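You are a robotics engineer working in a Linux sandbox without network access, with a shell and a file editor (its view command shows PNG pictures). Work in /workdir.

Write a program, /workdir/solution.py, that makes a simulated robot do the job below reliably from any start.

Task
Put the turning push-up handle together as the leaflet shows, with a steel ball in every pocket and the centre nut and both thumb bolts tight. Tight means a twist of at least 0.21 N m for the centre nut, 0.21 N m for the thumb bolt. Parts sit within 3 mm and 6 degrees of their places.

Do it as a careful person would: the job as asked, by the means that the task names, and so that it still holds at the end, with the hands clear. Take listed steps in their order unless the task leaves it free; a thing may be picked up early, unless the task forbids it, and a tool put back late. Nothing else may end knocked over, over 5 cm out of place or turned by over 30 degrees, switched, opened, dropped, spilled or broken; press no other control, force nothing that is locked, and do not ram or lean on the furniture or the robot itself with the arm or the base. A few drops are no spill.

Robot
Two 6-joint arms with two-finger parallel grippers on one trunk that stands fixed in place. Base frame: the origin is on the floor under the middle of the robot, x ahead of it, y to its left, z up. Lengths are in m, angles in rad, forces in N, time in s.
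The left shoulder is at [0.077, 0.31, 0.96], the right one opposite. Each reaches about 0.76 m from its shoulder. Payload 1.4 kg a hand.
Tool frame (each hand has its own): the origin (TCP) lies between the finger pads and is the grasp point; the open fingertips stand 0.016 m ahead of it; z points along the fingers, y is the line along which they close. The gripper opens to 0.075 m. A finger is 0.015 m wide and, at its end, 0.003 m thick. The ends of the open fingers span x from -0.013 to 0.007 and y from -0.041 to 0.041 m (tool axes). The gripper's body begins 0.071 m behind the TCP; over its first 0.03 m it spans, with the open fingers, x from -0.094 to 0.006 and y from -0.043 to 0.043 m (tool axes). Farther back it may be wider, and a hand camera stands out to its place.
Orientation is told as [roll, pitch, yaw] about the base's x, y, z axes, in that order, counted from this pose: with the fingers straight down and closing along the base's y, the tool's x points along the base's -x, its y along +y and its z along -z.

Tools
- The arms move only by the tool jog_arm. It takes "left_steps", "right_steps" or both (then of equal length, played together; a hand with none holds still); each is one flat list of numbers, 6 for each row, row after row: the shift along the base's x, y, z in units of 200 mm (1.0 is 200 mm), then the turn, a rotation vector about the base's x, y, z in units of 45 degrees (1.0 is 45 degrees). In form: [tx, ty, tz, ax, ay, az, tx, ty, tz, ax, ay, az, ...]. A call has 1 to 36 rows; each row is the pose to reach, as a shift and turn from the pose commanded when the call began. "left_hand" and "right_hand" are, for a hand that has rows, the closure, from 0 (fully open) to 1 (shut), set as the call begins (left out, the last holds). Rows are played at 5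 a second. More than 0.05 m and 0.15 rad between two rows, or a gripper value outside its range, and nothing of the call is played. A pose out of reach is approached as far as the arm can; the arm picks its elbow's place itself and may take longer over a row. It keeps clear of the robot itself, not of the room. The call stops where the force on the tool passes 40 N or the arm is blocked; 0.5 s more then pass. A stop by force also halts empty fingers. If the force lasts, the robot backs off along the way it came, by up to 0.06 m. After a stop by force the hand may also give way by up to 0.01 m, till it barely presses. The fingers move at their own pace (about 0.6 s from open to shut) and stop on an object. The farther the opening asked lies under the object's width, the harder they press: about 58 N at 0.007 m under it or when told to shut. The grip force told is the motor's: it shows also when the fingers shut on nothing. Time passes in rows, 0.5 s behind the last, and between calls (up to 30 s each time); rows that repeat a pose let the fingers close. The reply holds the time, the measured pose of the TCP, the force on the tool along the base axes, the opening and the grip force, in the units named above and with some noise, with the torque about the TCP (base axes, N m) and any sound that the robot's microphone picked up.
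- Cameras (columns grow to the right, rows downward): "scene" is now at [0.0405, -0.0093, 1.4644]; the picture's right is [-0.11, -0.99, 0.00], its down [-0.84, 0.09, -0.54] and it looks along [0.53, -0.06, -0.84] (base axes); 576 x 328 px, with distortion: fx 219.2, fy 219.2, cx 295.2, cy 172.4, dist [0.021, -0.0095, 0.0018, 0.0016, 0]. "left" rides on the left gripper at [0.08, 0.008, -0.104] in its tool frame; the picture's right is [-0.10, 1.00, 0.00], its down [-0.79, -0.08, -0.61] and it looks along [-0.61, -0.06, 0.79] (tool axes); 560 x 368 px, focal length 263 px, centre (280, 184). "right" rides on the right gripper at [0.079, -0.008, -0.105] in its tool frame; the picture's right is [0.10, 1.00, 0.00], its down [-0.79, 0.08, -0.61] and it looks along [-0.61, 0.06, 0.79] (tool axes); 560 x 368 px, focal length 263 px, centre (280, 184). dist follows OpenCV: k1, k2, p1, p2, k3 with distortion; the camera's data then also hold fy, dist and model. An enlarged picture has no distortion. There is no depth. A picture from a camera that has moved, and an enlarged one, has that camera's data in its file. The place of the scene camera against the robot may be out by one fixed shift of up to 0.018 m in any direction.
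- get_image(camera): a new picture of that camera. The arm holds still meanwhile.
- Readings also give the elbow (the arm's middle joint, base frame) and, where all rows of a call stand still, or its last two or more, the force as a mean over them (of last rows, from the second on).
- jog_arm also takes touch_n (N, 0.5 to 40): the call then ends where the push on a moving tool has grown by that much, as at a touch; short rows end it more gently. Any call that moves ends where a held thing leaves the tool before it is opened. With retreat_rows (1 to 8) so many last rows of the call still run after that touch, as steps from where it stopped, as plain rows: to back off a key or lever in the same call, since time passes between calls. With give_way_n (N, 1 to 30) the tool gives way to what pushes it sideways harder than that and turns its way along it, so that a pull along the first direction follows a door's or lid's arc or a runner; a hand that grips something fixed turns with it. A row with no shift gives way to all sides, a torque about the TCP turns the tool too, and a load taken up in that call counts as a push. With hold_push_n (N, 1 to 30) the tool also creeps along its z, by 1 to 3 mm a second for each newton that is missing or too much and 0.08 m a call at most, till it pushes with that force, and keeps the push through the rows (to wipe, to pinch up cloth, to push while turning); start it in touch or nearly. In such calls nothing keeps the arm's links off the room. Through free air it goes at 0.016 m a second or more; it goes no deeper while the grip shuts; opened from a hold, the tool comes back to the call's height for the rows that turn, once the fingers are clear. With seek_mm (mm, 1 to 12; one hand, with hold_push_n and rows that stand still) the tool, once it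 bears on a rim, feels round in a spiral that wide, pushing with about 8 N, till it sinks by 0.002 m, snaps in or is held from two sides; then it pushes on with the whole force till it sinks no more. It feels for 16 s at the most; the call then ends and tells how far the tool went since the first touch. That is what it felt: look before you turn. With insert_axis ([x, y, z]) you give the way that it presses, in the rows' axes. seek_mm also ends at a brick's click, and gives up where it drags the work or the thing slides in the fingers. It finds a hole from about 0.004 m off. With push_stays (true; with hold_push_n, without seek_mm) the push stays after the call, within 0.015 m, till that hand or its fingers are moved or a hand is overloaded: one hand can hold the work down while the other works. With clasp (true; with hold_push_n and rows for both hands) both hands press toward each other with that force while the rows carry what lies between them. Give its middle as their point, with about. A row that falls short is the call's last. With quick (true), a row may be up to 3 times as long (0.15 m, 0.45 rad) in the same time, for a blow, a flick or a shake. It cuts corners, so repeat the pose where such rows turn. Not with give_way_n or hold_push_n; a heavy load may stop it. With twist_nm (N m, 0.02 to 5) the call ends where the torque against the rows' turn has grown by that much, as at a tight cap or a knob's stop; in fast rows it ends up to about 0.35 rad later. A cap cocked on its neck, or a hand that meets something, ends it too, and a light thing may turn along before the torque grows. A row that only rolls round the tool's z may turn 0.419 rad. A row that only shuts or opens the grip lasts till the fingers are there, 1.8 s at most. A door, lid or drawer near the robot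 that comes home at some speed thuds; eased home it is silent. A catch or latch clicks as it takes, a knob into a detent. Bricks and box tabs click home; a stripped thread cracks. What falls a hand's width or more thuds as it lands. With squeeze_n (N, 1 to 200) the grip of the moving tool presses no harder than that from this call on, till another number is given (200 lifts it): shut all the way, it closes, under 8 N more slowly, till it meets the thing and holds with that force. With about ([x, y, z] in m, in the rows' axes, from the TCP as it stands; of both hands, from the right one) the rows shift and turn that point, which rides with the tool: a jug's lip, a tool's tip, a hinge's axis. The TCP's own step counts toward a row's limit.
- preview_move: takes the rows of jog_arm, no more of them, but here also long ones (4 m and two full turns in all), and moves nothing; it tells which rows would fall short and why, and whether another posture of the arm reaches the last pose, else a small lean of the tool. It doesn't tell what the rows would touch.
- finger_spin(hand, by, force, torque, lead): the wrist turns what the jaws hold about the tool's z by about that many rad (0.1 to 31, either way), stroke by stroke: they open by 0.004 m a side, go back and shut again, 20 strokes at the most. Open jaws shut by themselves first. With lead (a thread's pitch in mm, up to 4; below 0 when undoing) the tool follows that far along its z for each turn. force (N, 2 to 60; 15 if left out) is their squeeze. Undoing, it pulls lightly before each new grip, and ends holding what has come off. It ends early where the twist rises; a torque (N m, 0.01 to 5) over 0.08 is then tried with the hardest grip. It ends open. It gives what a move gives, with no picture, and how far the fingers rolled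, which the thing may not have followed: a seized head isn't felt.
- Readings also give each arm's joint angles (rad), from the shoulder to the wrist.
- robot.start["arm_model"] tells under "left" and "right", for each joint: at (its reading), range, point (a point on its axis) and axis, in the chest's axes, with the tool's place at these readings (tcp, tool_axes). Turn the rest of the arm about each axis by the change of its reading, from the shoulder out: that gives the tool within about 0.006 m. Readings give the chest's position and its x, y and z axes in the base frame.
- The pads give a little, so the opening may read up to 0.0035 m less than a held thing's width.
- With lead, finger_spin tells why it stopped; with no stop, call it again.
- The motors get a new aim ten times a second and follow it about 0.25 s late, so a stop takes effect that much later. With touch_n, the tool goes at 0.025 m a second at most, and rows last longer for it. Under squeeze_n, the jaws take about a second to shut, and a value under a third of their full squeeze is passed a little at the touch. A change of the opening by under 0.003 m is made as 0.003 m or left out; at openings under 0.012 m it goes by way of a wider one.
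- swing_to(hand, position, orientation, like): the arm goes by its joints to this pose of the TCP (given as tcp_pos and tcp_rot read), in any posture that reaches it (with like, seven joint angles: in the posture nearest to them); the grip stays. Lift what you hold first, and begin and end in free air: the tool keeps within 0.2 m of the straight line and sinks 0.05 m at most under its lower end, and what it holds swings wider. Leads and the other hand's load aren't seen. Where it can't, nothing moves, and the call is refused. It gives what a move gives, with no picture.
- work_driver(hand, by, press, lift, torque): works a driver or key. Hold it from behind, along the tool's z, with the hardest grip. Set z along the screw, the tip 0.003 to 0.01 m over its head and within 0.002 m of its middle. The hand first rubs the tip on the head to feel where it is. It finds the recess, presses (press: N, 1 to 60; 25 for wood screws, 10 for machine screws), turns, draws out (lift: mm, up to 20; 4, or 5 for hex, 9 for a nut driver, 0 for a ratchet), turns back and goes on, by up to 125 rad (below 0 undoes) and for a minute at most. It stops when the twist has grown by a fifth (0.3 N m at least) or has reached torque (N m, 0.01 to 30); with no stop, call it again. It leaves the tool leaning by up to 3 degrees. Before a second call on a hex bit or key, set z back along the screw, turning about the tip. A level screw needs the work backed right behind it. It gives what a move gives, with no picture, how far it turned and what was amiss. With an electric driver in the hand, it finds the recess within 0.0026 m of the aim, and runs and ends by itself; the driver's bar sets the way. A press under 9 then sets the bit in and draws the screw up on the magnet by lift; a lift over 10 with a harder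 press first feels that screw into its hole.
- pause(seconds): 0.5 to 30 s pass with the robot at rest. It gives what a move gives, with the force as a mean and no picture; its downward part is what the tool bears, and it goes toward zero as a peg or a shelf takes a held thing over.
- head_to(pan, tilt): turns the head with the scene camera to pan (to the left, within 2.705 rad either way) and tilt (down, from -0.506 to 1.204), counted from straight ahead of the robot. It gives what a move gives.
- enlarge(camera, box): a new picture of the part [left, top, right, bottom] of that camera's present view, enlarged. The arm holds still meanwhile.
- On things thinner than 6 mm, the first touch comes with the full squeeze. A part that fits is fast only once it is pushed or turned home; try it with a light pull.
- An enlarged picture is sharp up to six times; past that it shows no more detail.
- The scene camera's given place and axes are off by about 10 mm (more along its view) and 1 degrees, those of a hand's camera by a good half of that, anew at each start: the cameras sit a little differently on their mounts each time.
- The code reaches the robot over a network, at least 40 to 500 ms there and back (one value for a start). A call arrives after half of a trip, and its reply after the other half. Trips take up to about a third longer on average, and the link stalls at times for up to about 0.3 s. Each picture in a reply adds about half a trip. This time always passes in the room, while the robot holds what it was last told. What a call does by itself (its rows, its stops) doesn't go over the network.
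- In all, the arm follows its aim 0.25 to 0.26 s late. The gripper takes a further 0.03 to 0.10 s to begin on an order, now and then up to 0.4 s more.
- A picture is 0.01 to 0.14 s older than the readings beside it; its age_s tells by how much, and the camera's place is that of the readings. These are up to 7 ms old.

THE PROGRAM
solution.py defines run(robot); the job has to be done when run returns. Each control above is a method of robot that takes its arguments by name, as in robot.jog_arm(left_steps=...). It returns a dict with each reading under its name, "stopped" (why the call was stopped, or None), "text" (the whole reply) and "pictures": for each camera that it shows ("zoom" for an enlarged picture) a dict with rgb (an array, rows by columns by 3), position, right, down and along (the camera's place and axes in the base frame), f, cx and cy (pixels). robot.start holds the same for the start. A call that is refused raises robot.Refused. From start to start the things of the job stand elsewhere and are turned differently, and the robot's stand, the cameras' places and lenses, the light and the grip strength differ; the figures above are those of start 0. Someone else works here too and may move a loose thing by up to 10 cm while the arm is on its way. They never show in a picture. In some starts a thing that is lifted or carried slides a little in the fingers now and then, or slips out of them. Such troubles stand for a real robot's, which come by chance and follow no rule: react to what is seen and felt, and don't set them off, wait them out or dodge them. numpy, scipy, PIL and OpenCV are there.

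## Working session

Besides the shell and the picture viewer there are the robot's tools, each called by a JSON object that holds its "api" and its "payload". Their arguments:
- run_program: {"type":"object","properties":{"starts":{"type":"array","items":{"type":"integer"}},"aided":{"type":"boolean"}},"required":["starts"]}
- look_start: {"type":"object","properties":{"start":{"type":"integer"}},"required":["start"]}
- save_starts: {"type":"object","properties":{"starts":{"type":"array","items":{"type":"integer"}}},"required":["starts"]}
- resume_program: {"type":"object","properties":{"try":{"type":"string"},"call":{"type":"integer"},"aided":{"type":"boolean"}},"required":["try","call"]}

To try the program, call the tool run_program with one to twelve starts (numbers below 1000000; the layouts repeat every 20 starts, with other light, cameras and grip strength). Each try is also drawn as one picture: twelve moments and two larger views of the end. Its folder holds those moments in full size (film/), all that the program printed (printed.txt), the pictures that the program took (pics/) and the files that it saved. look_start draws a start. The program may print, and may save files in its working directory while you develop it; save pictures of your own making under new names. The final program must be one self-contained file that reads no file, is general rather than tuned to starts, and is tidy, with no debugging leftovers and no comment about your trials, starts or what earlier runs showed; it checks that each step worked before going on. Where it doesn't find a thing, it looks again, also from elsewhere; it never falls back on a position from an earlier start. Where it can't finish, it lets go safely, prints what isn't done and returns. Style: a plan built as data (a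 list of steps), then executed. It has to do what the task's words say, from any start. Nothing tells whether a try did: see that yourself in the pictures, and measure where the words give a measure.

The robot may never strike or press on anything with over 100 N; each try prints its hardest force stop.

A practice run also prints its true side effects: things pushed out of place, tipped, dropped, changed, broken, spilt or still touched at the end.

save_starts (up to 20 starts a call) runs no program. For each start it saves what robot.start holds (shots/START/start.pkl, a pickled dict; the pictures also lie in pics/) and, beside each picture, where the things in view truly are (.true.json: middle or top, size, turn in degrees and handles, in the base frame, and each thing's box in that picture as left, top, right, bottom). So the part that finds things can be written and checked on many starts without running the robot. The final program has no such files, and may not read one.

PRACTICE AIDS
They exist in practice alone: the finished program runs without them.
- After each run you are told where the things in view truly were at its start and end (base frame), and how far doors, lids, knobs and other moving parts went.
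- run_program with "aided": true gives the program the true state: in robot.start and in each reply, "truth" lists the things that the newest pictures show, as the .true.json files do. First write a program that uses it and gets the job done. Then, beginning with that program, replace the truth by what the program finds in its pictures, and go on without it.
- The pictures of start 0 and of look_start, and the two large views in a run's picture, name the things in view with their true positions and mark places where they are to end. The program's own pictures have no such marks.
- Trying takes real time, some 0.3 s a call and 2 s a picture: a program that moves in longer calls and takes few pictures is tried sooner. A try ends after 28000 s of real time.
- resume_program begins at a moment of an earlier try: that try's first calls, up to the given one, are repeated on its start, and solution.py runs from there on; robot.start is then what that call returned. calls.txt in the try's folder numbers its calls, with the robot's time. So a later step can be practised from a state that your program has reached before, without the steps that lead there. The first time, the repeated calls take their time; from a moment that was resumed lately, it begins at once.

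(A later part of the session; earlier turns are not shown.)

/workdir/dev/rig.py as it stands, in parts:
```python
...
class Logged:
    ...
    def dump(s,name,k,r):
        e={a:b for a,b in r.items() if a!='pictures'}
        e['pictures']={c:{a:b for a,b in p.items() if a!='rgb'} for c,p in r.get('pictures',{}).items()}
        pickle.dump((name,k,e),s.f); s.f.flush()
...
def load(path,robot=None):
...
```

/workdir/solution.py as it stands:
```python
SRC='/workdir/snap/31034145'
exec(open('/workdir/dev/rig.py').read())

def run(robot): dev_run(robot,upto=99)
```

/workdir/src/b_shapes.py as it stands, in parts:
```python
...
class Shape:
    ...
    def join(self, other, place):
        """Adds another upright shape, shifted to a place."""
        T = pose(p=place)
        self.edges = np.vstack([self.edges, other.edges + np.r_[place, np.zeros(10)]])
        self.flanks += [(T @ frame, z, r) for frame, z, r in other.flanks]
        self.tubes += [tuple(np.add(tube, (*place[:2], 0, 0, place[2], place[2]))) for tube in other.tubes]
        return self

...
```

{"api": "run_program", "payload": {"starts": [2,5,10,11,12,13,14,15,16,17,18,19], "aided": true}}

```text
start 2: the program ran to its end; ended at 1017 s after 621 calls; force stops 0; side effects: none; picture: runs/048_start2/film.png
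truly, at the start (base frame, m): handle base middle [0.455, 0.057, 0.767], turned -74.0 degrees; steel ball middle [0.47, 0.503, 0.748], turned -82.0 degrees; steel ball middle [0.352, 0.233, 0.748], turned 127.0 degrees; steel ball middle [0.594, 0.238, 0.748], turned 42.0 degrees; steel ball middle [0.399, 0.18, 0.748], turned 175.0 degrees; steel ball middle [0.525, 0.211, 0.748], turned -28.0 degrees; bronze bush middle [0.584, 0.081, 0.753], turned 44.0 degrees; turning disc middle [0.43, -0.138, 0.753], turned -87.0 degrees; grip bar middle [0.575, -0.171, 0.756], turned 105.0 degrees; upright middle [0.47, 0.439, 0.77], turned -94.0 degrees; upright middle [0.44, 0.398, 0.77], turned -174.0 degrees; centre nut middle [0.528, 0.255, 0.748], turned 0.0 degrees; thumb bolt middle [0.487, -0.33, 0.749], turned -100.0 degrees; thumb bolt middle [0.721, -0.068, 0.749], turned -22.0 degrees; yellow plug middle [0.405, -0.511, 0.747], turned 1.0 degrees; green plug middle [0.477, -0.541, 0.747], turned 1.0 degrees
truly, at the end (base frame, m): handle base middle [0.408, 0.083, 0.767], turned -75.0 degrees; steel ball middle [0.395, 0.134, 0.76], turned -106.0 degrees; steel ball middle [0.444, 0.121, 0.76], turned 105.0 degrees; steel ball middle [0.459, 0.069, 0.76], turned 122.0 degrees; steel ball middle [0.372, 0.046, 0.76], turned -146.0 degrees; steel ball middle [0.357, 0.098, 0.76], turned -27.0 degrees; bronze bush middle [0.425, -0.14, 0.753], turned 74.0 degrees; turning disc middle [0.405, 0.08, 0.781], turned -128.0 degrees; grip bar middle [0.575, -0.171, 0.756], turned 105.0 degrees; upright middle [0.47, 0.439, 0.77], turned -94.0 degrees; upright middle [0.44, 0.398, 0.77], turned -174.0 degrees; centre nut middle [0.528, 0.255, 0.748], turned 0.0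 degrees; thumb bolt middle [0.487, -0.33, 0.749], turned -100.0 degrees; thumb bolt middle [0.721, -0.068, 0.749], turned -22.0 degrees; yellow plug middle [0.405, -0.511, 0.747], turned 1.0 degrees; green plug middle [0.477, -0.541, 0.747], turned 1.0 degrees
["put the disc on the bush: the handle's base isn't in view", "put the disc on the bush: the handle's base isn't in view", "put the disc on the bush: the handle's base isn't in view", 'FAILED 10 put the disc on the bush']

start 5: the program ran to its end; ended at 551 s after 359 calls; force stops 0; side effects: none; picture: runs/048_start5/film.png
truly, at the start (base frame, m): handle base middle [0.48, 0.125, 0.767], turned -90.0 degrees; steel ball middle [0.305, 0.092, 0.748], turned -60.0 degrees; steel ball middle [0.35, 0.124, 0.748], turned -32.0 degrees; steel ball middle [0.483, 0.254, 0.748], turned -52.0 degrees; steel ball middle [0.506, 0.364, 0.748], turned -176.0 degrees; steel ball middle [0.407, 0.017, 0.748], turned -102.0 degrees; steel ball middle [0.517, 0.491, 0.748], turned -18.0 degrees; bronze bush middle [0.353, 0.204, 0.753], turned 7.0 degrees; turning disc middle [0.395, -0.13, 0.753], turned -95.0 degrees; grip bar middle [0.57, -0.075, 0.762], turned -90.0 degrees; upright middle [0.385, 0.46, 0.77], turned 99.0 degrees; upright middle [0.309, 0.204, 0.77], turned 19.0 degrees; centre nut middle [0.464, 0.424, 0.748], turned 142.0 degrees; thumb bolt middle [0.673, -0.004, 0.749], turned -11.0 degrees; thumb bolt middle [0.657, -0.108, 0.749], turned 9.0 degrees; leaflet middle [0.654, 0.265, 0.882], turned -90.0 degrees
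truly, at the end (base frame, m): handle base middle [0.48, 0.125, 0.767], turned -90.0 degrees; steel ball middle [0.436, 0.098, 0.76], turned -40.0 degrees; steel ball middle [0.524, 0.15, 0.76], turned -62.0 degrees; steel ball middle [0.435, 0.15, 0.76], turned -72.0 degrees; steel ball middle [0.48, 0.176, 0.76], turned 154.0 degrees; steel ball middle [0.48, 0.074, 0.76], turned -88.0 degrees; steel ball middle [0.524, 0.1, 0.76], turned -63.0 degrees; bronze bush middle [0.353, 0.204, 0.753], turned 7.0 degrees; turning disc middle [0.395, -0.13, 0.753], turned -95.0 degrees; grip bar middle [0.57, -0.075, 0.762], turned -90.0 degrees; upright middle [0.385, 0.46, 0.77], turned 99.0 degrees; upright middle [0.309, 0.204, 0.77], turned 19.0 degrees; centre nut middle [0.464, 0.424, 0.748], turned 142.0 degrees; thumb bolt middle [0.673, -0.004, 0.749], turned -11.0 degrees; thumb bolt middle [0.657, -0.108, 0.749], turned 9.0 degrees; yellow plug middle [0.355, -0.461, 0.747], turned 1.0 degrees
["see that every pocket holds a ball: the ball can't be taken so as to f", "see that every pocket holds a ball: the ball can't be taken so as to f", "see that every pocket holds a ball: the ball can't be taken so as to f", 'FAILED 8 see that every pocket holds a ball']

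start 10: the program ran to its end; ended at 3300 s after 1802 calls; force stops 0; side effects: none; picture: runs/048_start10/film.png
truly, at the start (base frame, m): handle base middle [0.48, -0.025, 0.767], turned -90.0 degrees; steel ball middle [0.29, 0.172, 0.748], turned 173.0 degrees; steel ball middle [0.336, 0.04, 0.748], turned 17.0 degrees; steel ball middle [0.391, 0.312, 0.748], turned 170.0 degrees; steel ball middle [0.477, 0.204, 0.748], turned -116.0 degrees; steel ball middle [0.346, 0.172, 0.756], turned -14.0 degrees; steel ball middle [0.305, -0.012, 0.748], turned 50.0 degrees; bronze bush middle [0.494, 0.101, 0.753], turned -49.0 degrees; turning disc middle [0.377, -0.262, 0.753], turned 4.0 degrees; grip bar middle [0.653, -0.262, 0.756], turned 82.0 degrees; upright middle [0.344, 0.285, 0.77], turned -175.0 degrees; upright middle [0.48, 0.252, 0.77], turned 96.0 degrees; centre nut middle [0.332, -0.107, 0.748], turned 3.0 degrees; thumb bolt middle [0.607, -0.155, 0.749], turned 20.0 degrees; thumb bolt middle [0.552, -0.341, 0.749], turned -86.0 degrees; leaflet middle [0.654, 0.115, 0.882], turned -90.0 degrees
truly, at the end (base frame, m): handle base middle [0.477, -0.024, 0.767], turned -92.0 degrees; steel ball middle [0.522, 0.002, 0.76], turned -77.0 degrees; steel ball middle [0.478, 0.028, 0.76], turned 105.0 degrees; steel ball middle [0.431, -0.047, 0.76], turned -142.0 degrees; steel ball middle [0.434, 0.004, 0.76], turned -97.0 degrees; steel ball middle [0.522, -0.052, 0.76], turned -6.0 degrees; steel ball middle [0.476, -0.076, 0.76], turned -3.0 degrees; bronze bush middle [0.477, -0.023, 0.765], turned -44.0 degrees; turning disc middle [0.477, -0.024, 0.781], turned 77.0 degrees; grip bar middle [0.567,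 -0.051, 0.758], turned 89.0 degrees; upright middle [0.489, 0.03, 0.815], turned -94.0 degrees; upright middle [0.464, -0.077, 0.815], turned -122.0 degrees; centre nut middle [0.477, -0.024, 0.786], turned -147.0 degrees; thumb bolt middle [0.351, -0.035, 0.749], turned -160.0 degrees; thumb bolt middle [0.567, 0.005, 0.787], turned 14.0 degrees; yellow plug middle [0.355, -0.611, 0.747], turned 1.0 degrees
["put the first bolt in: the handle's bar isn't where it was", "put the first bolt in: the handle's bar isn't where it was", "put the first bolt in: the handle's bar isn't where it was", 'FAILED 17 put the first bolt in']

start 11: the program ran to its end; ended at 2809 s after 1509 calls; force stops 3, the hardest at 40 N; side effects: none; picture: runs/048_start11/film.png
truly, at the start (base frame, m): handle base middle [0.531, 0.071, 0.767], turned 133.0 degrees; steel ball middle [0.495, 0.379, 0.748], turned 57.0 degrees; steel ball middle [0.404, 0.277, 0.748], turned -160.0 degrees; steel ball middle [0.558, 0.295, 0.748], turned 1.0 degrees; steel ball middle [0.498, 0.243, 0.756], turned -152.0 degrees; bronze bush middle [0.557, 0.393, 0.753], turned 150.0 degrees; turning disc middle [0.484, -0.193, 0.753], turned 76.0 degrees; upright middle [0.462, 0.43, 0.77], turned -117.0 degrees; upright middle [0.402, 0.4, 0.77], turned 50.0 degrees; centre nut middle [0.589, 0.341, 0.748], turned -129.0 degrees; thumb bolt middle [0.48, -0.345, 0.749], turned -52.0 degrees; thumb bolt middle [0.593, -0.339, 0.749], turned -136.0 degrees; pencil middle [0.47, 0.8, 0.964], turned -100.0 degrees; top accessory chest drawer middle [0.515, 0.92, 0.863], slid to 0.0 (shut 0.0, open 0.375)
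truly, at the end (base frame, m): handle base middle [0.528, 0.067, 0.767], turned 131.0 degrees; steel ball middle [0.494, 0.108, 0.76], turned -140.0 degrees; steel ball middle [0.51, 0.019, 0.76], turned 155.0 degrees; turning disc middle [0.527, 0.067, 0.781], turned 49.0 degrees; grip bar middle [0.48, -0.088, 0.756], turned 31.0 degrees; upright middle [0.563, 0.108, 0.815], turned -168.0 degrees; upright middle [0.491, 0.025, 0.815], turned -119.0 degrees; centre nut middle [0.528, 0.067, 0.786], turned 178.0 degrees; thumb bolt middle [0.48, -0.345, 0.749], turned -52.0 degrees; thumb bolt middle [0.593, -0.339, 0.749], turned -136.0 degrees; yellow plug middle [0.455, -0.511, 0.747], turned 1.0 degrees; green plug middle [0.527, -0.541, 0.747], turned 1.0 degrees; pencil middle [0.47, 0.8, 0.964], turned -100.0 degrees
truly, parts that move: top accessory chest drawer slides from 0 (shut) to 375 (open) mm: 0 at the start, 0 to 0 on the way, 0 at the end
["put the bar on the uprights: the right arm didn't get through a move (", "put the bar on the uprights: the right arm didn't get through a move (", "put the bar on the uprights: the left arm didn't get through a move (o", 'FAILED 16 put the bar on the uprights']

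start 12: the program ran to its end; ended at 1240 s after 711 calls; force stops 0; side effects: none; picture: runs/048_start12/film.png
truly, at the start (base frame, m): handle base middle [0.454, -0.061, 0.767], turned -90.0 degrees; steel ball middle [0.317, 0.249, 0.748], turned -94.0 degrees; steel ball middle [0.478, 0.122, 0.748], turned -163.0 degrees; steel ball middle [0.512, 0.239, 0.748], turned 46.0 degrees; steel ball middle [0.348, 0.2, 0.748], turned 169.0 degrees; steel ball middle [0.375, 0.276, 0.748], turned -38.0 degrees; steel ball middle [0.308, -0.042, 0.748], turned 82.0 degrees; bronze bush middle [0.421, 0.294, 0.753], turned 73.0 degrees; turning disc middle [0.443, -0.234, 0.753], turned -89.0 degrees; grip bar middle [0.451, -0.372, 0.756], turned 174.0 degrees; upright middle [0.443, 0.165, 0.77], turned 130.0 degrees; upright middle [0.459, 0.076, 0.77], turned -23.0 degrees; centre nut middle [0.324, 0.019, 0.748], turned -47.0 degrees; thumb bolt middle [0.651, -0.241, 0.749], turned -61.0 degrees; thumb bolt middle [0.371, -0.441, 0.749], turned -49.0 degrees; pencil middle [0.37, 0.65, 0.964], turned -100.0 degrees
truly, at the end (base frame, m): handle base middle [0.454, -0.059, 0.767], turned -91.0 degrees; steel ball middle [0.456, -0.008, 0.76], turned 152.0 degrees; steel ball middle [0.453, -0.11, 0.76], turned 13.0 degrees; steel ball middle [0.409, -0.083, 0.76], turned 25.0 degrees; steel ball middle [0.41, -0.033, 0.76], turned -28.0 degrees; bronze bush middle [0.454, -0.058, 0.772], turned 149.0 degrees; turning disc middle [0.454, -0.058, 0.781], turned -71.0 degrees; grip bar middle [0.519, -0.379, 0.756], turned 174.0 degrees; upright middle [0.443, 0.165, 0.77], turned 130.0 degrees; upright middle [0.459, 0.076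, 0.77], turned -23.0 degrees; centre nut middle [0.454, -0.059, 0.794], turned -41.0 degrees; thumb bolt middle [0.651, -0.241, 0.749], turned -61.0 degrees; thumb bolt middle [0.371, -0.441, 0.749], turned -49.0 degrees; pencil middle [0.37, 0.65, 0.964], turned -100.0 degrees; yellow plug middle [0.355, -0.661, 0.747], turned 1.0 degrees; top accessory chest drawer middle [0.415, 0.77, 0.863], slid to 0.0 (shut 0.0, open 0.375)
truly, parts that move: top accessory chest drawer slides from 0 (shut) to 375 (open) mm: 0 at the start, 0 to 0 on the way, 0 at the end
["put the nut on the stud: the nut isn't where it was seen", "put the nut on the stud: the nut isn't where it was seen", "put the nut on the stud: the nut isn't where it was seen", 'FAILED 12 put the nut on the stud']

start 13: the program ran to its end; ended at 499 s after 319 calls; force stops 0; side effects: none; picture: runs/048_start13/film.png
truly, at the start (base frame, m): handle base middle [0.474, 0.041, 0.767], turned 19.0 degrees; steel ball middle [0.468, 0.314, 0.748], turned -121.0 degrees; steel ball middle [0.46, 0.371, 0.748], turned 77.0 degrees; steel ball middle [0.506, 0.236, 0.748], turned -15.0 degrees; steel ball middle [0.562, 0.219, 0.748], turned -160.0 degrees; steel ball middle [0.333, -0.016, 0.748], turned -69.0 degrees; bronze bush middle [0.54, 0.33, 0.753], turned 102.0 degrees; turning disc middle [0.472, -0.199, 0.753], turned -104.0 degrees; grip bar middle [0.686, -0.277, 0.756], turned -115.0 degrees; upright middle [0.381, 0.362, 0.77], turned -134.0 degrees; upright middle [0.548, 0.286, 0.77], turned -138.0 degrees; centre nut middle [0.454, 0.443, 0.748], turned -41.0 degrees; thumb bolt middle [0.649, -0.14, 0.756], turned -67.0 degrees; thumb bolt middle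 [0.437, -0.357, 0.749], turned -113.0 degrees; top accessory chest drawer middle [0.465, 0.87, 0.863], slid to 0.0 (shut 0.0, open 0.375)
truly, at the end (base frame, m): handle base middle [0.474, 0.041, 0.767], turned 19.0 degrees; steel ball middle [0.434, 0.076, 0.76], turned -149.0 degrees; steel ball middle [0.484, 0.092, 0.76], turned 77.0 degrees; steel ball middle [0.424, 0.023, 0.76], turned -35.0 degrees; bronze bush middle [0.453, 0.398, 0.749], turned 129.0 degrees; turning disc middle [0.472, -0.199, 0.753], turned -104.0 degrees; grip bar middle [0.686, -0.277, 0.756], turned -115.0 degrees; upright middle [0.381, 0.362, 0.77], turned -134.0 degrees; upright middle [0.548, 0.286, 0.77], turned -138.0 degrees; centre nut middle [0.454, 0.443, 0.748], turned -41.0 degrees; thumb bolt middle [0.649, -0.14, 0.756], turned -67.0 degrees; thumb bolt middle [0.437, -0.357, 0.749], turned -113.0 degrees; yellow plug middle [0.405, -0.561, 0.747], turned 1.0 degrees; green plug middle [0.477, -0.591, 0.747], turned 1.0 degrees
truly, parts that move: top accessory chest drawer slides from 0 (shut) to 375 (open) mm: 0 at the start, 0 to 0 on the way, 0 at the end
["put the bush on the stud: the bush can't be taken so as to fit it", "put the bush on the stud: the bush can't be taken so as to fit it", "put the bush on the stud: the bush can't be taken so as to fit it", 'FAILED 9 put the bush on the stud']

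start 14: the program ran to its end; ended at 3169 s after 1550 calls; force stops 0; side effects: none; picture: runs/048_start14/film.png
truly, at the start (base frame, m): handle base middle [0.442, 0.117, 0.767], turned -100.0 degrees; steel ball middle [0.304, 0.242, 0.748], turned -46.0 degrees; steel ball middle [0.304, 0.106, 0.748], turned 41.0 degrees; steel ball middle [0.361, 0.397, 0.748], turned 6.0 degrees; steel ball middle [0.325, 0.447, 0.748], turned 136.0 degrees; steel ball middle [0.425, 0.534, 0.748], turned -6.0 degrees; steel ball middle [0.355, 0.236, 0.748], turned -48.0 degrees; bronze bush middle [0.417, 0.42, 0.753], turned 64.0 degrees; turning disc middle [0.436, -0.086, 0.753], turned 3.0 degrees; grip bar middle [0.63, -0.032, 0.757], turned -18.0 degrees; upright middle [0.314, 0.192, 0.77], turned -120.0 degrees; upright middle [0.533, 0.392, 0.77], turned -72.0 degrees; centre nut middle [0.494, 0.278, 0.748], turned -42.0 degrees; thumb bolt middle [0.595, -0.166, 0.756], turned -56.0 degrees; thumb bolt middle [0.499, -0.28, 0.749], turned 146.0 degrees; yellow plug middle [0.355, -0.461, 0.747], turned 1.0 degrees
truly, at the end (base frame, m): handle base middle [0.448, 0.133, 0.767], turned -106.0 degrees; steel ball middle [0.433, 0.084, 0.76], turned -99.0 degrees; steel ball middle [0.413, 0.171, 0.76], turned 39.0 degrees; steel ball middle [0.464, 0.183, 0.76], turned -33.0 degrees; steel ball middle [0.499, 0.145, 0.76], turned 94.0 degrees; steel ball middle [0.483, 0.095, 0.76], turned -13.0 degrees; steel ball middle [0.431, 0.146, 0.76], turned -73.0 degrees; bronze bush middle [0.448, 0.133, 0.765], turned -7.0 degrees; turning disc middle [0.448, 0.133, 0.781], turned 24.0 degrees; grip bar middle [0.63, -0.032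, 0.757], turned -18.0 degrees; upright middle [0.498, 0.156, 0.815], turned -136.0 degrees; upright middle [0.582, 0.108, 0.75], turned -120.0 degrees; centre nut middle [0.448, 0.133, 0.786], turned 20.0 degrees; thumb bolt middle [0.595, -0.166, 0.756], turned -56.0 degrees; thumb bolt middle [0.499, -0.28, 0.749], turned 146.0 degrees; yellow plug middle [0.355, -0.461, 0.747], turned 1.0 degrees
["put the second upright into its socket: the upright can't be taken so ", "put the second upright into its socket: the upright can't be taken so ", "put the second upright into its socket: the upright can't be taken so ", 'FAILED 15 put the second upright into its socket']

start 15: the program ran to its end; ended at 683 s after 363 calls; force stops 0; side effects: none; picture: runs/048_start15/film.png
truly, at the start (base frame, m): handle base middle [0.495, 0.04, 0.767], turned 110.0 degrees; steel ball middle [0.56, 0.323, 0.748], turned 122.0 degrees; steel ball middle [0.472, 0.51, 0.748], turned 116.0 degrees; steel ball middle [0.51, 0.251, 0.748], turned -4.0 degrees; steel ball middle [0.535, 0.202, 0.748], turned 92.0 degrees; steel ball middle [0.564, 0.245, 0.748], turned 29.0 degrees; steel ball middle [0.392, 0.371, 0.748], turned -113.0 degrees; bronze bush middle [0.378, 0.179, 0.753], turned -42.0 degrees; turning disc middle [0.422, -0.161, 0.753], turned -179.0 degrees; grip bar middle [0.702, -0.014, 0.756], turned -168.0 degrees; upright middle [0.518, 0.399, 0.77], turned 178.0 degrees; upright middle [0.574, 0.442, 0.77], turned 10.0 degrees; centre nut middle [0.419, 0.462, 0.748], turned -149.0 degrees; thumb bolt middle [0.534, -0.217, 0.749], turned 139.0 degrees; thumb bolt middle [0.696, -0.291, 0.749], turned -23.0 degrees; leaflet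 middle [0.704, 0.261, 0.882], turned -93.0 degrees
truly, at the end (base frame, m): handle base middle [0.495, 0.04, 0.767], turned 110.0 degrees; steel ball middle [0.547, 0.031, 0.76], turned 92.0 degrees; steel ball middle [0.444, 0.048, 0.76], turned 86.0 degrees; steel ball middle [0.527, 0.08, 0.76], turned 77.0 degrees; steel ball middle [0.461, 0.001, 0.76], turned -146.0 degrees; steel ball middle [0.513, -0.007, 0.76], turned 4.0 degrees; steel ball middle [0.476, 0.089, 0.76], turned -133.0 degrees; bronze bush middle [0.378, 0.179, 0.753], turned -42.0 degrees; turning disc middle [0.422, -0.161, 0.753], turned -179.0 degrees; grip bar middle [0.702, -0.014, 0.756], turned -168.0 degrees; upright middle [0.518, 0.399, 0.77], turned 178.0 degrees; upright middle [0.574, 0.442, 0.77], turned 10.0 degrees; centre nut middle [0.419, 0.462, 0.748], turned -149.0 degrees; thumb bolt middle [0.534, -0.217, 0.749], turned 139.0 degrees; thumb bolt middle [0.696, -0.291, 0.749], turned -23.0 degrees; yellow plug middle [0.405, -0.511, 0.747], turned 1.0 degrees
["see that every pocket holds a ball: the ball can't be taken so as to f", "see that every pocket holds a ball: the ball can't be taken so as to f", "see that every pocket holds a ball: the ball can't be taken so as to f", 'FAILED 8 see that every pocket holds a ball']

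start 16: the program ran to its end; ended at 2193 s after 1199 calls; force stops 0; side effects: none; picture: runs/048_start16/film.png
truly, at the start (base frame, m): handle base middle [0.471, -0.042, 0.767], turned -7.0 degrees; steel ball middle [0.359, 0.374, 0.748], turned -29.0 degrees; steel ball middle [0.456, 0.392, 0.748], turned 18.0 degrees; steel ball middle [0.349, -0.009, 0.748], turned -17.0 degrees; steel ball middle [0.509, 0.277, 0.748], turned -162.0 degrees; steel ball middle [0.366, 0.111, 0.748], turned -143.0 degrees; bronze bush middle [0.547, 0.174, 0.753], turned -21.0 degrees; turning disc middle [0.424, -0.267, 0.753], turned -80.0 degrees; upright middle [0.585, 0.131, 0.77], turned -24.0 degrees; upright middle [0.353, 0.224, 0.77], turned -130.0 degrees; centre nut middle [0.458, 0.292, 0.748], turned 108.0 degrees; thumb bolt middle [0.543, -0.442, 0.752], turned 70.0 degrees; thumb bolt middle [0.521, -0.236, 0.753], turned -128.0 degrees; pencil middle [0.42, 0.7, 0.964], turned -100.0 degrees; top accessory chest drawer middle [0.465, 0.82, 0.863], slid to 0.0 (shut 0.0, open 0.375); second accessory chest drawer middle [0.465, 0.82, 0.755], slid to 0.0 (shut 0.0, open 0.375)
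truly, at the end (base frame, m): handle base middle [0.465, -0.041, 0.767], turned -10.0 degrees; steel ball middle [0.414, -0.03, 0.76], turned -167.0 degrees; steel ball middle [0.43, -0.08, 0.76], turned -132.0 degrees; steel ball middle [0.449, 0.009, 0.76], turned 129.0 degrees; turning disc middle [0.466, -0.04, 0.781], turned -112.0 degrees; grip bar middle [0.465, -0.04, 0.848], turned -111.0 degrees; upright middle [0.446, -0.091, 0.815], turned -86.0 degrees; upright middle [0.485, 0.011, 0.815], turned 82.0 degrees; centre nut middle [0.465, -0.041, 0.786], turned 55.0 degrees; thumb bolt middle [0.486, 0.011, 0.826], turned 101.0 degrees; thumb bolt middle [0.445, -0.091, 0.826], turned 26.0 degrees; pencil middle [0.42, 0.7, 0.964], turned -100.0 degrees; yellow plug middle [0.405, -0.611, 0.747], turned 1.0 degrees; green plug middle [0.477, -0.641, 0.747], turned 1.0 degrees
truly, parts that move: top accessory chest drawer slides from 0 (shut) to 375 (open) mm: 0 at the start, 0 to 0 on the way, 0 at the end; second accessory chest drawer slides from 0 (shut) to 375 (open) mm: 0 at the start, 0 to 0 on the way, 0 at the end
['DONE @call 1199 t=2381']

start 17: the program ran to its end; ended at 1108 s after 575 calls; force stops 0; side effects: none; picture: runs/048_start17/film.png
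truly, at the start (base frame, m): handle base middle [0.461, -0.063, 0.767], turned -87.0 degrees; steel ball middle [0.478, 0.127, 0.748], turned 115.0 degrees; steel ball middle [0.474, 0.062, 0.748], turned -159.0 degrees; steel ball middle [0.527, 0.149, 0.748], turned 7.0 degrees; steel ball middle [0.386, 0.064, 0.756], turned -36.0 degrees; steel ball middle [0.331, -0.251, 0.748], turned 59.0 degrees; steel ball middle [0.388, 0.229, 0.748], turned 122.0 degrees; bronze bush middle [0.305, -0.103, 0.753], turned -6.0 degrees; turning disc middle [0.45, -0.266, 0.753], turned -3.0 degrees; grip bar middle [0.395, -0.436, 0.756], turned -61.0 degrees; upright middle [0.329, 0.254, 0.77], turned -131.0 degrees; upright middle [0.453, 0.265, 0.77], turned 100.0 degrees; centre nut middle [0.523, 0.317, 0.748], turned -56.0 degrees; thumb bolt middle [0.622, -0.425, 0.749], turned -27.0 degrees; thumb bolt middle [0.671, -0.32, 0.749], turned -16.0 degrees; pencil middle [0.37, 0.65, 0.964], turned -100.0 degrees
truly, at the end (base frame, m): handle base middle [0.462, -0.063, 0.767], turned -87.0 degrees; steel ball middle [0.416, -0.038, 0.76], turned 37.0 degrees; steel ball middle [0.418, -0.09, 0.76], turned 123.0 degrees; steel ball middle [0.464, -0.114, 0.76], turned -15.0 degrees; steel ball middle [0.459, -0.01, 0.76], turned 11.0 degrees; turning disc middle [0.46, -0.064, 0.781], turned -17.0 degrees; grip bar middle [0.395, -0.436, 0.756], turned -61.0 degrees; upright middle [0.329, 0.254, 0.77], turned -131.0 degrees; upright middle [0.453, 0.265, 0.77], turned 100.0 degrees; centre nut middle [0.461, -0.062, 0.794], turned -108.0 degrees; thumb bolt middle [0.622, -0.425, 0.749], turned -27.0 degrees; thumb bolt middle [0.671, -0.32, 0.749], turned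 -16.0 degrees; pencil middle [0.37, 0.65, 0.964], turned -100.0 degrees; yellow plug middle [0.355, -0.661, 0.747], turned 1.0 degrees; top accessory chest drawer middle [0.415, 0.77, 0.863], slid to 0.0 (shut 0.0, open 0.375); green plug middle [0.427, -0.691, 0.747], turned 1.0 degrees
truly, parts that move: top accessory chest drawer slides from 0 (shut) to 375 (open) mm: 0 at the start, 0 to 0 on the way, 0 at the end
["put the nut on the stud: the nut isn't where it was seen", "put the nut on the stud: the nut isn't where it was seen", "put the nut on the stud: the nut isn't where it was seen", 'FAILED 12 put the nut on the stud']

start 18: the program ran to its end; ended at 1949 s after 1143 calls; force stops 0; side effects: push grip is still touched; picture: runs/048_start18/film.png
truly, at the start (base frame, m): handle base middle [0.519, 0.073, 0.767], turned -91.0 degrees; steel ball middle [0.558, 0.495, 0.748], turned 78.0 degrees; steel ball middle [0.426, 0.42, 0.748], turned -99.0 degrees; steel ball middle [0.472, 0.311, 0.756], turned 117.0 degrees; bronze bush middle [0.531, 0.262, 0.753], turned -94.0 degrees; turning disc middle [0.433, -0.127, 0.753], turned 78.0 degrees; grip bar middle [0.644, -0.286, 0.756], turned 84.0 degrees; upright middle [0.577, 0.344, 0.77], turned 153.0 degrees; upright middle [0.515, 0.403, 0.77], turned 95.0 degrees; centre nut middle [0.416, 0.364, 0.748], turned 143.0 degrees; thumb bolt middle [0.718, -0.175, 0.749], turned -102.0 degrees; thumb bolt middle [0.662, -0.102, 0.751], turned 120.0 degrees; yellow plug middle [0.405, -0.511, 0.747], turned 1.0 degrees; pencil middle [0.42, 0.8, 0.964], turned -100.0 degrees; green plug middle [0.477, -0.541, 0.747], turned 1.0 degrees; top accessory chest drawer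 middle [0.465, 0.92, 0.863], slid to 0.0 (shut 0.0, open 0.375)
truly, at the end (base frame, m): handle base middle [0.481, 0.071, 0.767], turned -92.0 degrees; steel ball middle [0.48, 0.02, 0.76], turned 28.0 degrees; steel ball middle [0.484, 0.123, 0.76], turned 125.0 degrees; steel ball middle [0.526, 0.044, 0.76], turned 42.0 degrees; bronze bush middle [0.48, 0.071, 0.765], turned -100.0 degrees; turning disc middle [0.48, 0.071, 0.781], turned -110.0 degrees; grip bar middle [0.455, 0.045, 0.831], turned -106.0 degrees; upright middle [0.5, 0.128, 0.817], turned 141.0 degrees; upright middle [0.468, 0.014, 0.817], turned 46.0 degrees; centre nut middle [0.481, 0.071, 0.786], turned 72.0 degrees; thumb bolt middle [0.718, -0.175, 0.749], turned -102.0 degrees; leaflet middle [0.707, 0.239, 0.882], turned -90.0 degrees; pencil middle [0.42, 0.8, 0.964], turned -100.0 degrees
truly, parts that move: top accessory chest drawer slides from 0 (shut) to 375 (open) mm: 0 at the start, 0 to 0 on the way, 0 at the end
  r = _umath_linalg.det(a, signature=signature)
["put the bush on the stud: the bush doesn't go in", "put the bush on the stud: the bush doesn't go in", 'CRASH [:3, 3] - A[:3, 3], rotvec(B[:3, :3] @ A[:3, :3].T)]', 'numpy.linalg.LinAlgError: SVD did not converge']

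start 19: the program ran to its end; ended at 676 s after 374 calls; force stops 0; side effects: none; picture: runs/048_start19/film.png
truly, at the start (base frame, m): handle base middle [0.48, 0.075, 0.767], turned -90.0 degrees; steel ball middle [0.434, 0.436, 0.748], turned -57.0 degrees; steel ball middle [0.452, -0.092, 0.748], turned -82.0 degrees; steel ball middle [0.498, 0.193, 0.748], turned -39.0 degrees; steel ball middle [0.338, 0.033, 0.748], turned -104.0 degrees; steel ball middle [0.53, 0.379, 0.748], turned -58.0 degrees; bronze bush middle [0.624, -0.066, 0.753], turned -108.0 degrees; turning disc middle [0.387, -0.225, 0.753], turned 5.0 degrees; grip bar middle [0.66, -0.289, 0.756], turned -61.0 degrees; upright middle [0.366, 0.142, 0.77], turned 173.0 degrees; upright middle [0.354, 0.374, 0.77], turned 26.0 degrees; centre nut middle [0.315, 0.101, 0.748], turned -127.0 degrees; thumb bolt middle [0.665, -0.147, 0.749], turned 5.0 degrees; thumb bolt middle [0.532, -0.328, 0.749], turned 141.0 degrees; yellow plug middle [0.355, -0.511, 0.747], turned 1.0 degrees; green plug middle [0.427, -0.541, 0.747], turned 1.0 degrees
truly, at the end (base frame, m): handle base middle [0.437, 0.024, 0.767], turned -92.0 degrees; steel ball middle [0.44, 0.075, 0.76], turned -97.0 degrees; steel ball middle [0.435, -0.029, 0.76], turned -81.0 degrees; steel ball middle [0.483, 0.048, 0.76], turned 14.0 degrees; steel ball middle [0.394, 0.051, 0.76], turned -124.0 degrees; steel ball middle [0.39, 0.0, 0.76], turned -155.0 degrees; bronze bush middle [0.624, -0.066, 0.753], turned -108.0 degrees; turning disc middle [0.387, -0.225, 0.753], turned 5.0 degrees; grip bar middle [0.66, -0.289, 0.756], turned -61.0 degrees; upright middle [0.366, 0.142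, 0.77], turned 173.0 degrees; upright middle [0.354, 0.374, 0.77], turned 26.0 degrees; centre nut middle [0.315, 0.101, 0.748], turned -127.0 degrees; thumb bolt middle [0.665, -0.147, 0.749], turned 5.0 degrees; thumb bolt middle [0.532, -0.328, 0.749], turned 141.0 degrees; yellow plug middle [0.355, -0.511, 0.747], turned 1.0 degrees; green plug middle [0.427, -0.541, 0.747], turned 1.0 degrees
["put ball 6 into a pocket: the ball isn't where it was seen", "put ball 6 into a pocket: the ball isn't where it was seen", "put ball 6 into a pocket: the ball isn't where it was seen", 'FAILED 7 put ball 6 into a pocket']
```

```bash
cd /workdir; cat > dev/sum.py <<'E'
import sys,glob,re
for f in sorted(glob.glob(f'/workdir/runs/{sys.argv[1]}_start*/log.txt'),key=lambda f:int(f.split('start')[1].split('/')[0])):
    out=[];step='';prev=None
    for l in open(f).read().split('\n'):
        if l.startswith('STEP'): step=l.split()[1]+'@'+l.split('@call ')[1].split()[0]
        elif l and l[0]!=' ' or 'SOUND' in l:
            m=(step,l.split(': ',1)[-1].strip()[:int(sys.argv[2]) if len(sys.argv)>2 else 60])
            if m==prev: out[-1]+='+'
            else: out.append(f'[{m[0]}] {m[1]}')
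            prev=m
    print(f.split('start')[1].split('/')[0],'|',' '.join(out)[:900])
E
python dev/sum.py 048; python - <<'E'
import pickle
M=pickle.load(open('/workdir/dev/maps.pkl','rb'))
for s in range(10,20): M[s]=pickle.load(open(f'/workdir/runs/048_start{s}/map.pkl','rb'))
pickle.dump(M,open('/workdir/dev/maps.pkl','wb'))
E
```

```text
2 | [1@17] the left arm could not be calibrated on the base [10@317] the disc doesn't go in [10@317] the disc doesn't sit in its place [10@317] the handle's base isn't in view++ [10@317] FAILED 10 put the disc on the bush
5 | [8@223] the ball can't be taken so as to fit it++++ [8@223] FAILED 8 see that every pocket holds a ball
10 | [16@642] the bar doesn't go onto the uprights [17@1389] the bolt doesn't go in [17@1389] the bolt doesn't sit in its place [17@1389] the handle's bar isn't where it was++ [17@1389] FAILED 17 put the first bolt in
11 | [9@244] the left arm didn't get through a move (stopped in row 26 (l [9@244] the left arm didn't get through a move (stopped in row 8 (le [9@244] the bush doesn't go in [12@694] the nut doesn't go in+ [16@1372] the bar isn't where it was seen [16@1372] the right arm didn't get through a move (stopped in row 3 (r [16@1372] the right arm didn't get through a move (stopped in row 4 (r [16@1372] the right arm didn't get through a move (stopped in row 3 (r [16@1372] the left arm didn't get through a move (out of reach) [16@1372] FAILED 16 put the bar on the uprights
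12 | [10@280] the disc doesn't go in [12@550] the nut doesn't sit in its place [12@550] the nut isn't where it was seen+++ [12@550] FAILED 12 put the nut on the stud
13 | [9@244] thud | stopped in row 9 (left hand): the held thing left the [9@244] the left arm didn't get through a move (stopped in row 9 (le [9@244] the bush can't be taken so as to fit it+++ [9@244] FAILED 9 put the bush on the stud
14 | [3@99] the left arm didn't get through a move (stopped in row 4 (le+ [10@329] the disc doesn't go in++ [10@329] the disc can't be made out in the fingers [13@847] the nut doesn't get tight [13@847] the handle's nut isn't where it was++ [14@1416] the upright doesn't sit in its place [15@1486] the upright can't be taken so as to fit it++++ [15@1486] FAILED 15 put the second upright into its socket
15 | [8@227] the ball can't be taken so as to fit it++++ [8@227] FAILED 8 see that every pocket holds a ball
16 | [21@1198] DONE @call 1199 t=2381
17 | [12@358] the nut doesn't sit in its place [12@358] the nut isn't where it was seen+++ [12@358] FAILED 12 put the nut on the stud
18 | [9@248] the bush doesn't go in+ [16@1077] CRASH [:3, 3] - A[:3, 3], rotvec(B[:3, :3] @ A[:3, :3].T)] [16@1077] SVD did not converge
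19 | [1@17] the left arm could not be calibrated on the base [7@253] the fingers missed the ball [7@253] the ball isn't where it was seen+++ [7@253] FAILED 7 put ball 6 into a pocket
```

```bash
cd /workdir; cat runs/048_start*/log.txt | grep LOOK | python -c "
import sys,re,numpy as np,collections
D=collections.defaultdict(list)
for l in sys.stdin:
    n=[float(x) for x in re.findall(r'-?\d+\.?\d*|nan',l)]; D[l.split()[1],n[2]>10].append(n)
np.set_printoptions(precision=1,suppress=True)
for k,v in sorted(D.items()):
    v=np.array(v); v=v[np.isfinite(v).all(1)]; print(k,len(v),'median',np.median(v[:,3:],0),'p10',np.percentile(v[:,3:6],10,axis=0),'p90',np.percentile(v[:,3:6],90,axis=0))
"; cat runs/048_start*/log.txt | grep "part ball" | awk '{if($1=="EMPTY") e=e" "$4; else f=f" "$3} END{print "EMPTY",e; print "FULL",f}'
```

```text
('ball', True) 71 median [-0.7  0.   0.9 31.   0.3] p10 [-1.3 -0.7  0.3] p90 [0.1 0.6 1.4]
('bar', True) 4 median [-0.5  0.5 -0.1 46.   3. ] p10 [-0.9 -0.1 -0.6] p90 [-0.1  0.8  0.1]
('bolt', False) 20 median [-0.1 -0.4  2.5 11.   0.5] p10 [-1.  -1.   1.1] p90 [0.9 0.2 3.9]
('bolt', True) 3 median [ 0.3 -0.4  1.8 10.   0.5] p10 [ 0.2 -0.6  1.2] p90 [ 0.4 -0.1  4.4]
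('bush', False) 51 median [ 0.4  0.  -0.3 25.   0.4] p10 [-0.4 -0.6 -0.7] p90 [1.2 0.6 0.1]
('bush', True) 11 median [ 1.1  0.1 -0.8 24.   0.3] p10 [ 0.3 -0.6 -1.1] p90 [ 1.7  0.4 -0.3]
('disc', False) 59 median [ 0.4 -0.4 -0.3 44.   1. ] p10 [-0.  -0.9 -0.7] p90 [0.8 0.2 0.2]
('disc', True) 9 median [ 0.5 -0.6 -0.6 40.   2.2] p10 [-0.2 -1.9 -1.5] p90 [ 1.5 -0.2  0.3]
('nut', False) 43 median [-1.6 -0.1  1.  36.   0.4] p10 [-2.4 -0.6  0.6] p90 [-1.   0.4  1.4]
('nut', True) 9 median [-1.9 -0.2  1.1 36.   0.3] p10 [-2.2 -0.6  0.4] p90 [-0.9  0.4  1.9]
('upright', True) 10 median [-0.6  0.5  0.9 32.5  0.3] p10 [-1.4 -0.8 -1.4] p90 [0.8 1.  1.5]
EMPTY  0.52 0.85 0.53 0.5 0.0 0.45 0.55 0.52 0.42 0.92 0.59 0.8 0.4 0.5 0.32 0.53 0.87 0.62 0.35 0.45 0.64 0.64 0.6 0.46 0.4 0.58 0.58 0.0 0.49 0.45 0.52 0.44 0.51 0.86 0.28 0.68 0.71 0.0 0.57 0.43 0.5 0.0 0.44 0.61 0.39 0.46 0.45 0.41 0.43 0.61 0.62 0.5 0.0 0.69 0.48 0.66 0.52 0.41 0.37 0.46
FULL  0.9 0.87 0.83 0.71 0.85 0.85 0.95 0.89 0.78 0.81 0.93 0.82 0.86 0.83 0.79 0.83 0.91 0.78 0.88 0.91 0.73 0.71 0.87 0.91 0.86 0.83 0.67 0.67 0.93 0.93 0.94 0.75 0.68 0.84 0.96 0.96 0.86 0.9 0.92 0.84 0.88 0.89 0.84 0.79 0.92 0.9 0.83 0.88 0.93 0.83 0.89 0.89 0.86 0.85 0.81 0.68 0.58 0.87 0.92 0.93 0.73 0.94 0.81 0.93 0.87 0.91 0.83 0.65 0.67 0.98 0.84
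```

```bash
cd /workdir; wc -l src/*.py dev/*.py dev/mk.sh; cat dev/mk.sh
```

```text
   168 src/a_geometry.py
   137 src/b_shapes.py
   189 src/c_parts.py
   167 src/d_fit.py
   169 src/e_arm.py
   109 src/f_room.py
   125 src/g_calibrate.py
   201 src/h_grasp.py
    64 src/i_feel.py
   272 src/j_survey.py
   302 src/k_bench.py
   406 src/l_steps.py
    56 src/m_plan.py
     0 dev/aimat.py
    80 dev/base0.py
     7 dev/ed.py
    19 dev/kin0.py
    52 dev/lib.py
     7 dev/mont.py
    22 dev/off.py
   106 dev/rig.py
     9 dev/show.py
    11 dev/sum.py
     5 dev/t0.py
     8 dev/t1.py
     8 dev/t10.py
    41 dev/t11.py
    22 dev/t12.py
    31 dev/t13.py
    12 dev/t14.py
    17 dev/t15.py
    22 dev/t16.py
    19 dev/t17.py
    10 dev/t18.py
    18 dev/t19.py
     9 dev/t2.py
     7 dev/t20.py
    13 dev/t21.py
     8 dev/t22.py
    25 dev/t23.py
     6 dev/t24.py
    14 dev/t25.py
    17 dev/t26.py
    10 dev/t27.py
    14 dev/t3.py
    32 dev/t30.py
    11 dev/t31.py
    21 dev/t32.py
     9 dev/t4.py
    30 dev/t5.py
    19 dev/t6.py
    16 dev/t7.py
    32 dev/t8.py
    30 dev/t9.py
    10 dev/tr.py
   160 dev/vis0.py
     9 dev/mk.sh
  3393 total
#!/bin/bash
# usage: mk.sh 'resume,upto args'  -> snapshot of src + solution stub
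n=$(date +%d%H%M%S); cp -r /workdir/src /workdir/snap/$n
cat > /workdir/solution.py <<F
SRC='/workdir/snap/$n'
exec(open('/workdir/dev/rig.py').read())
$2
def run(robot): dev_run(robot,$1)
F
```

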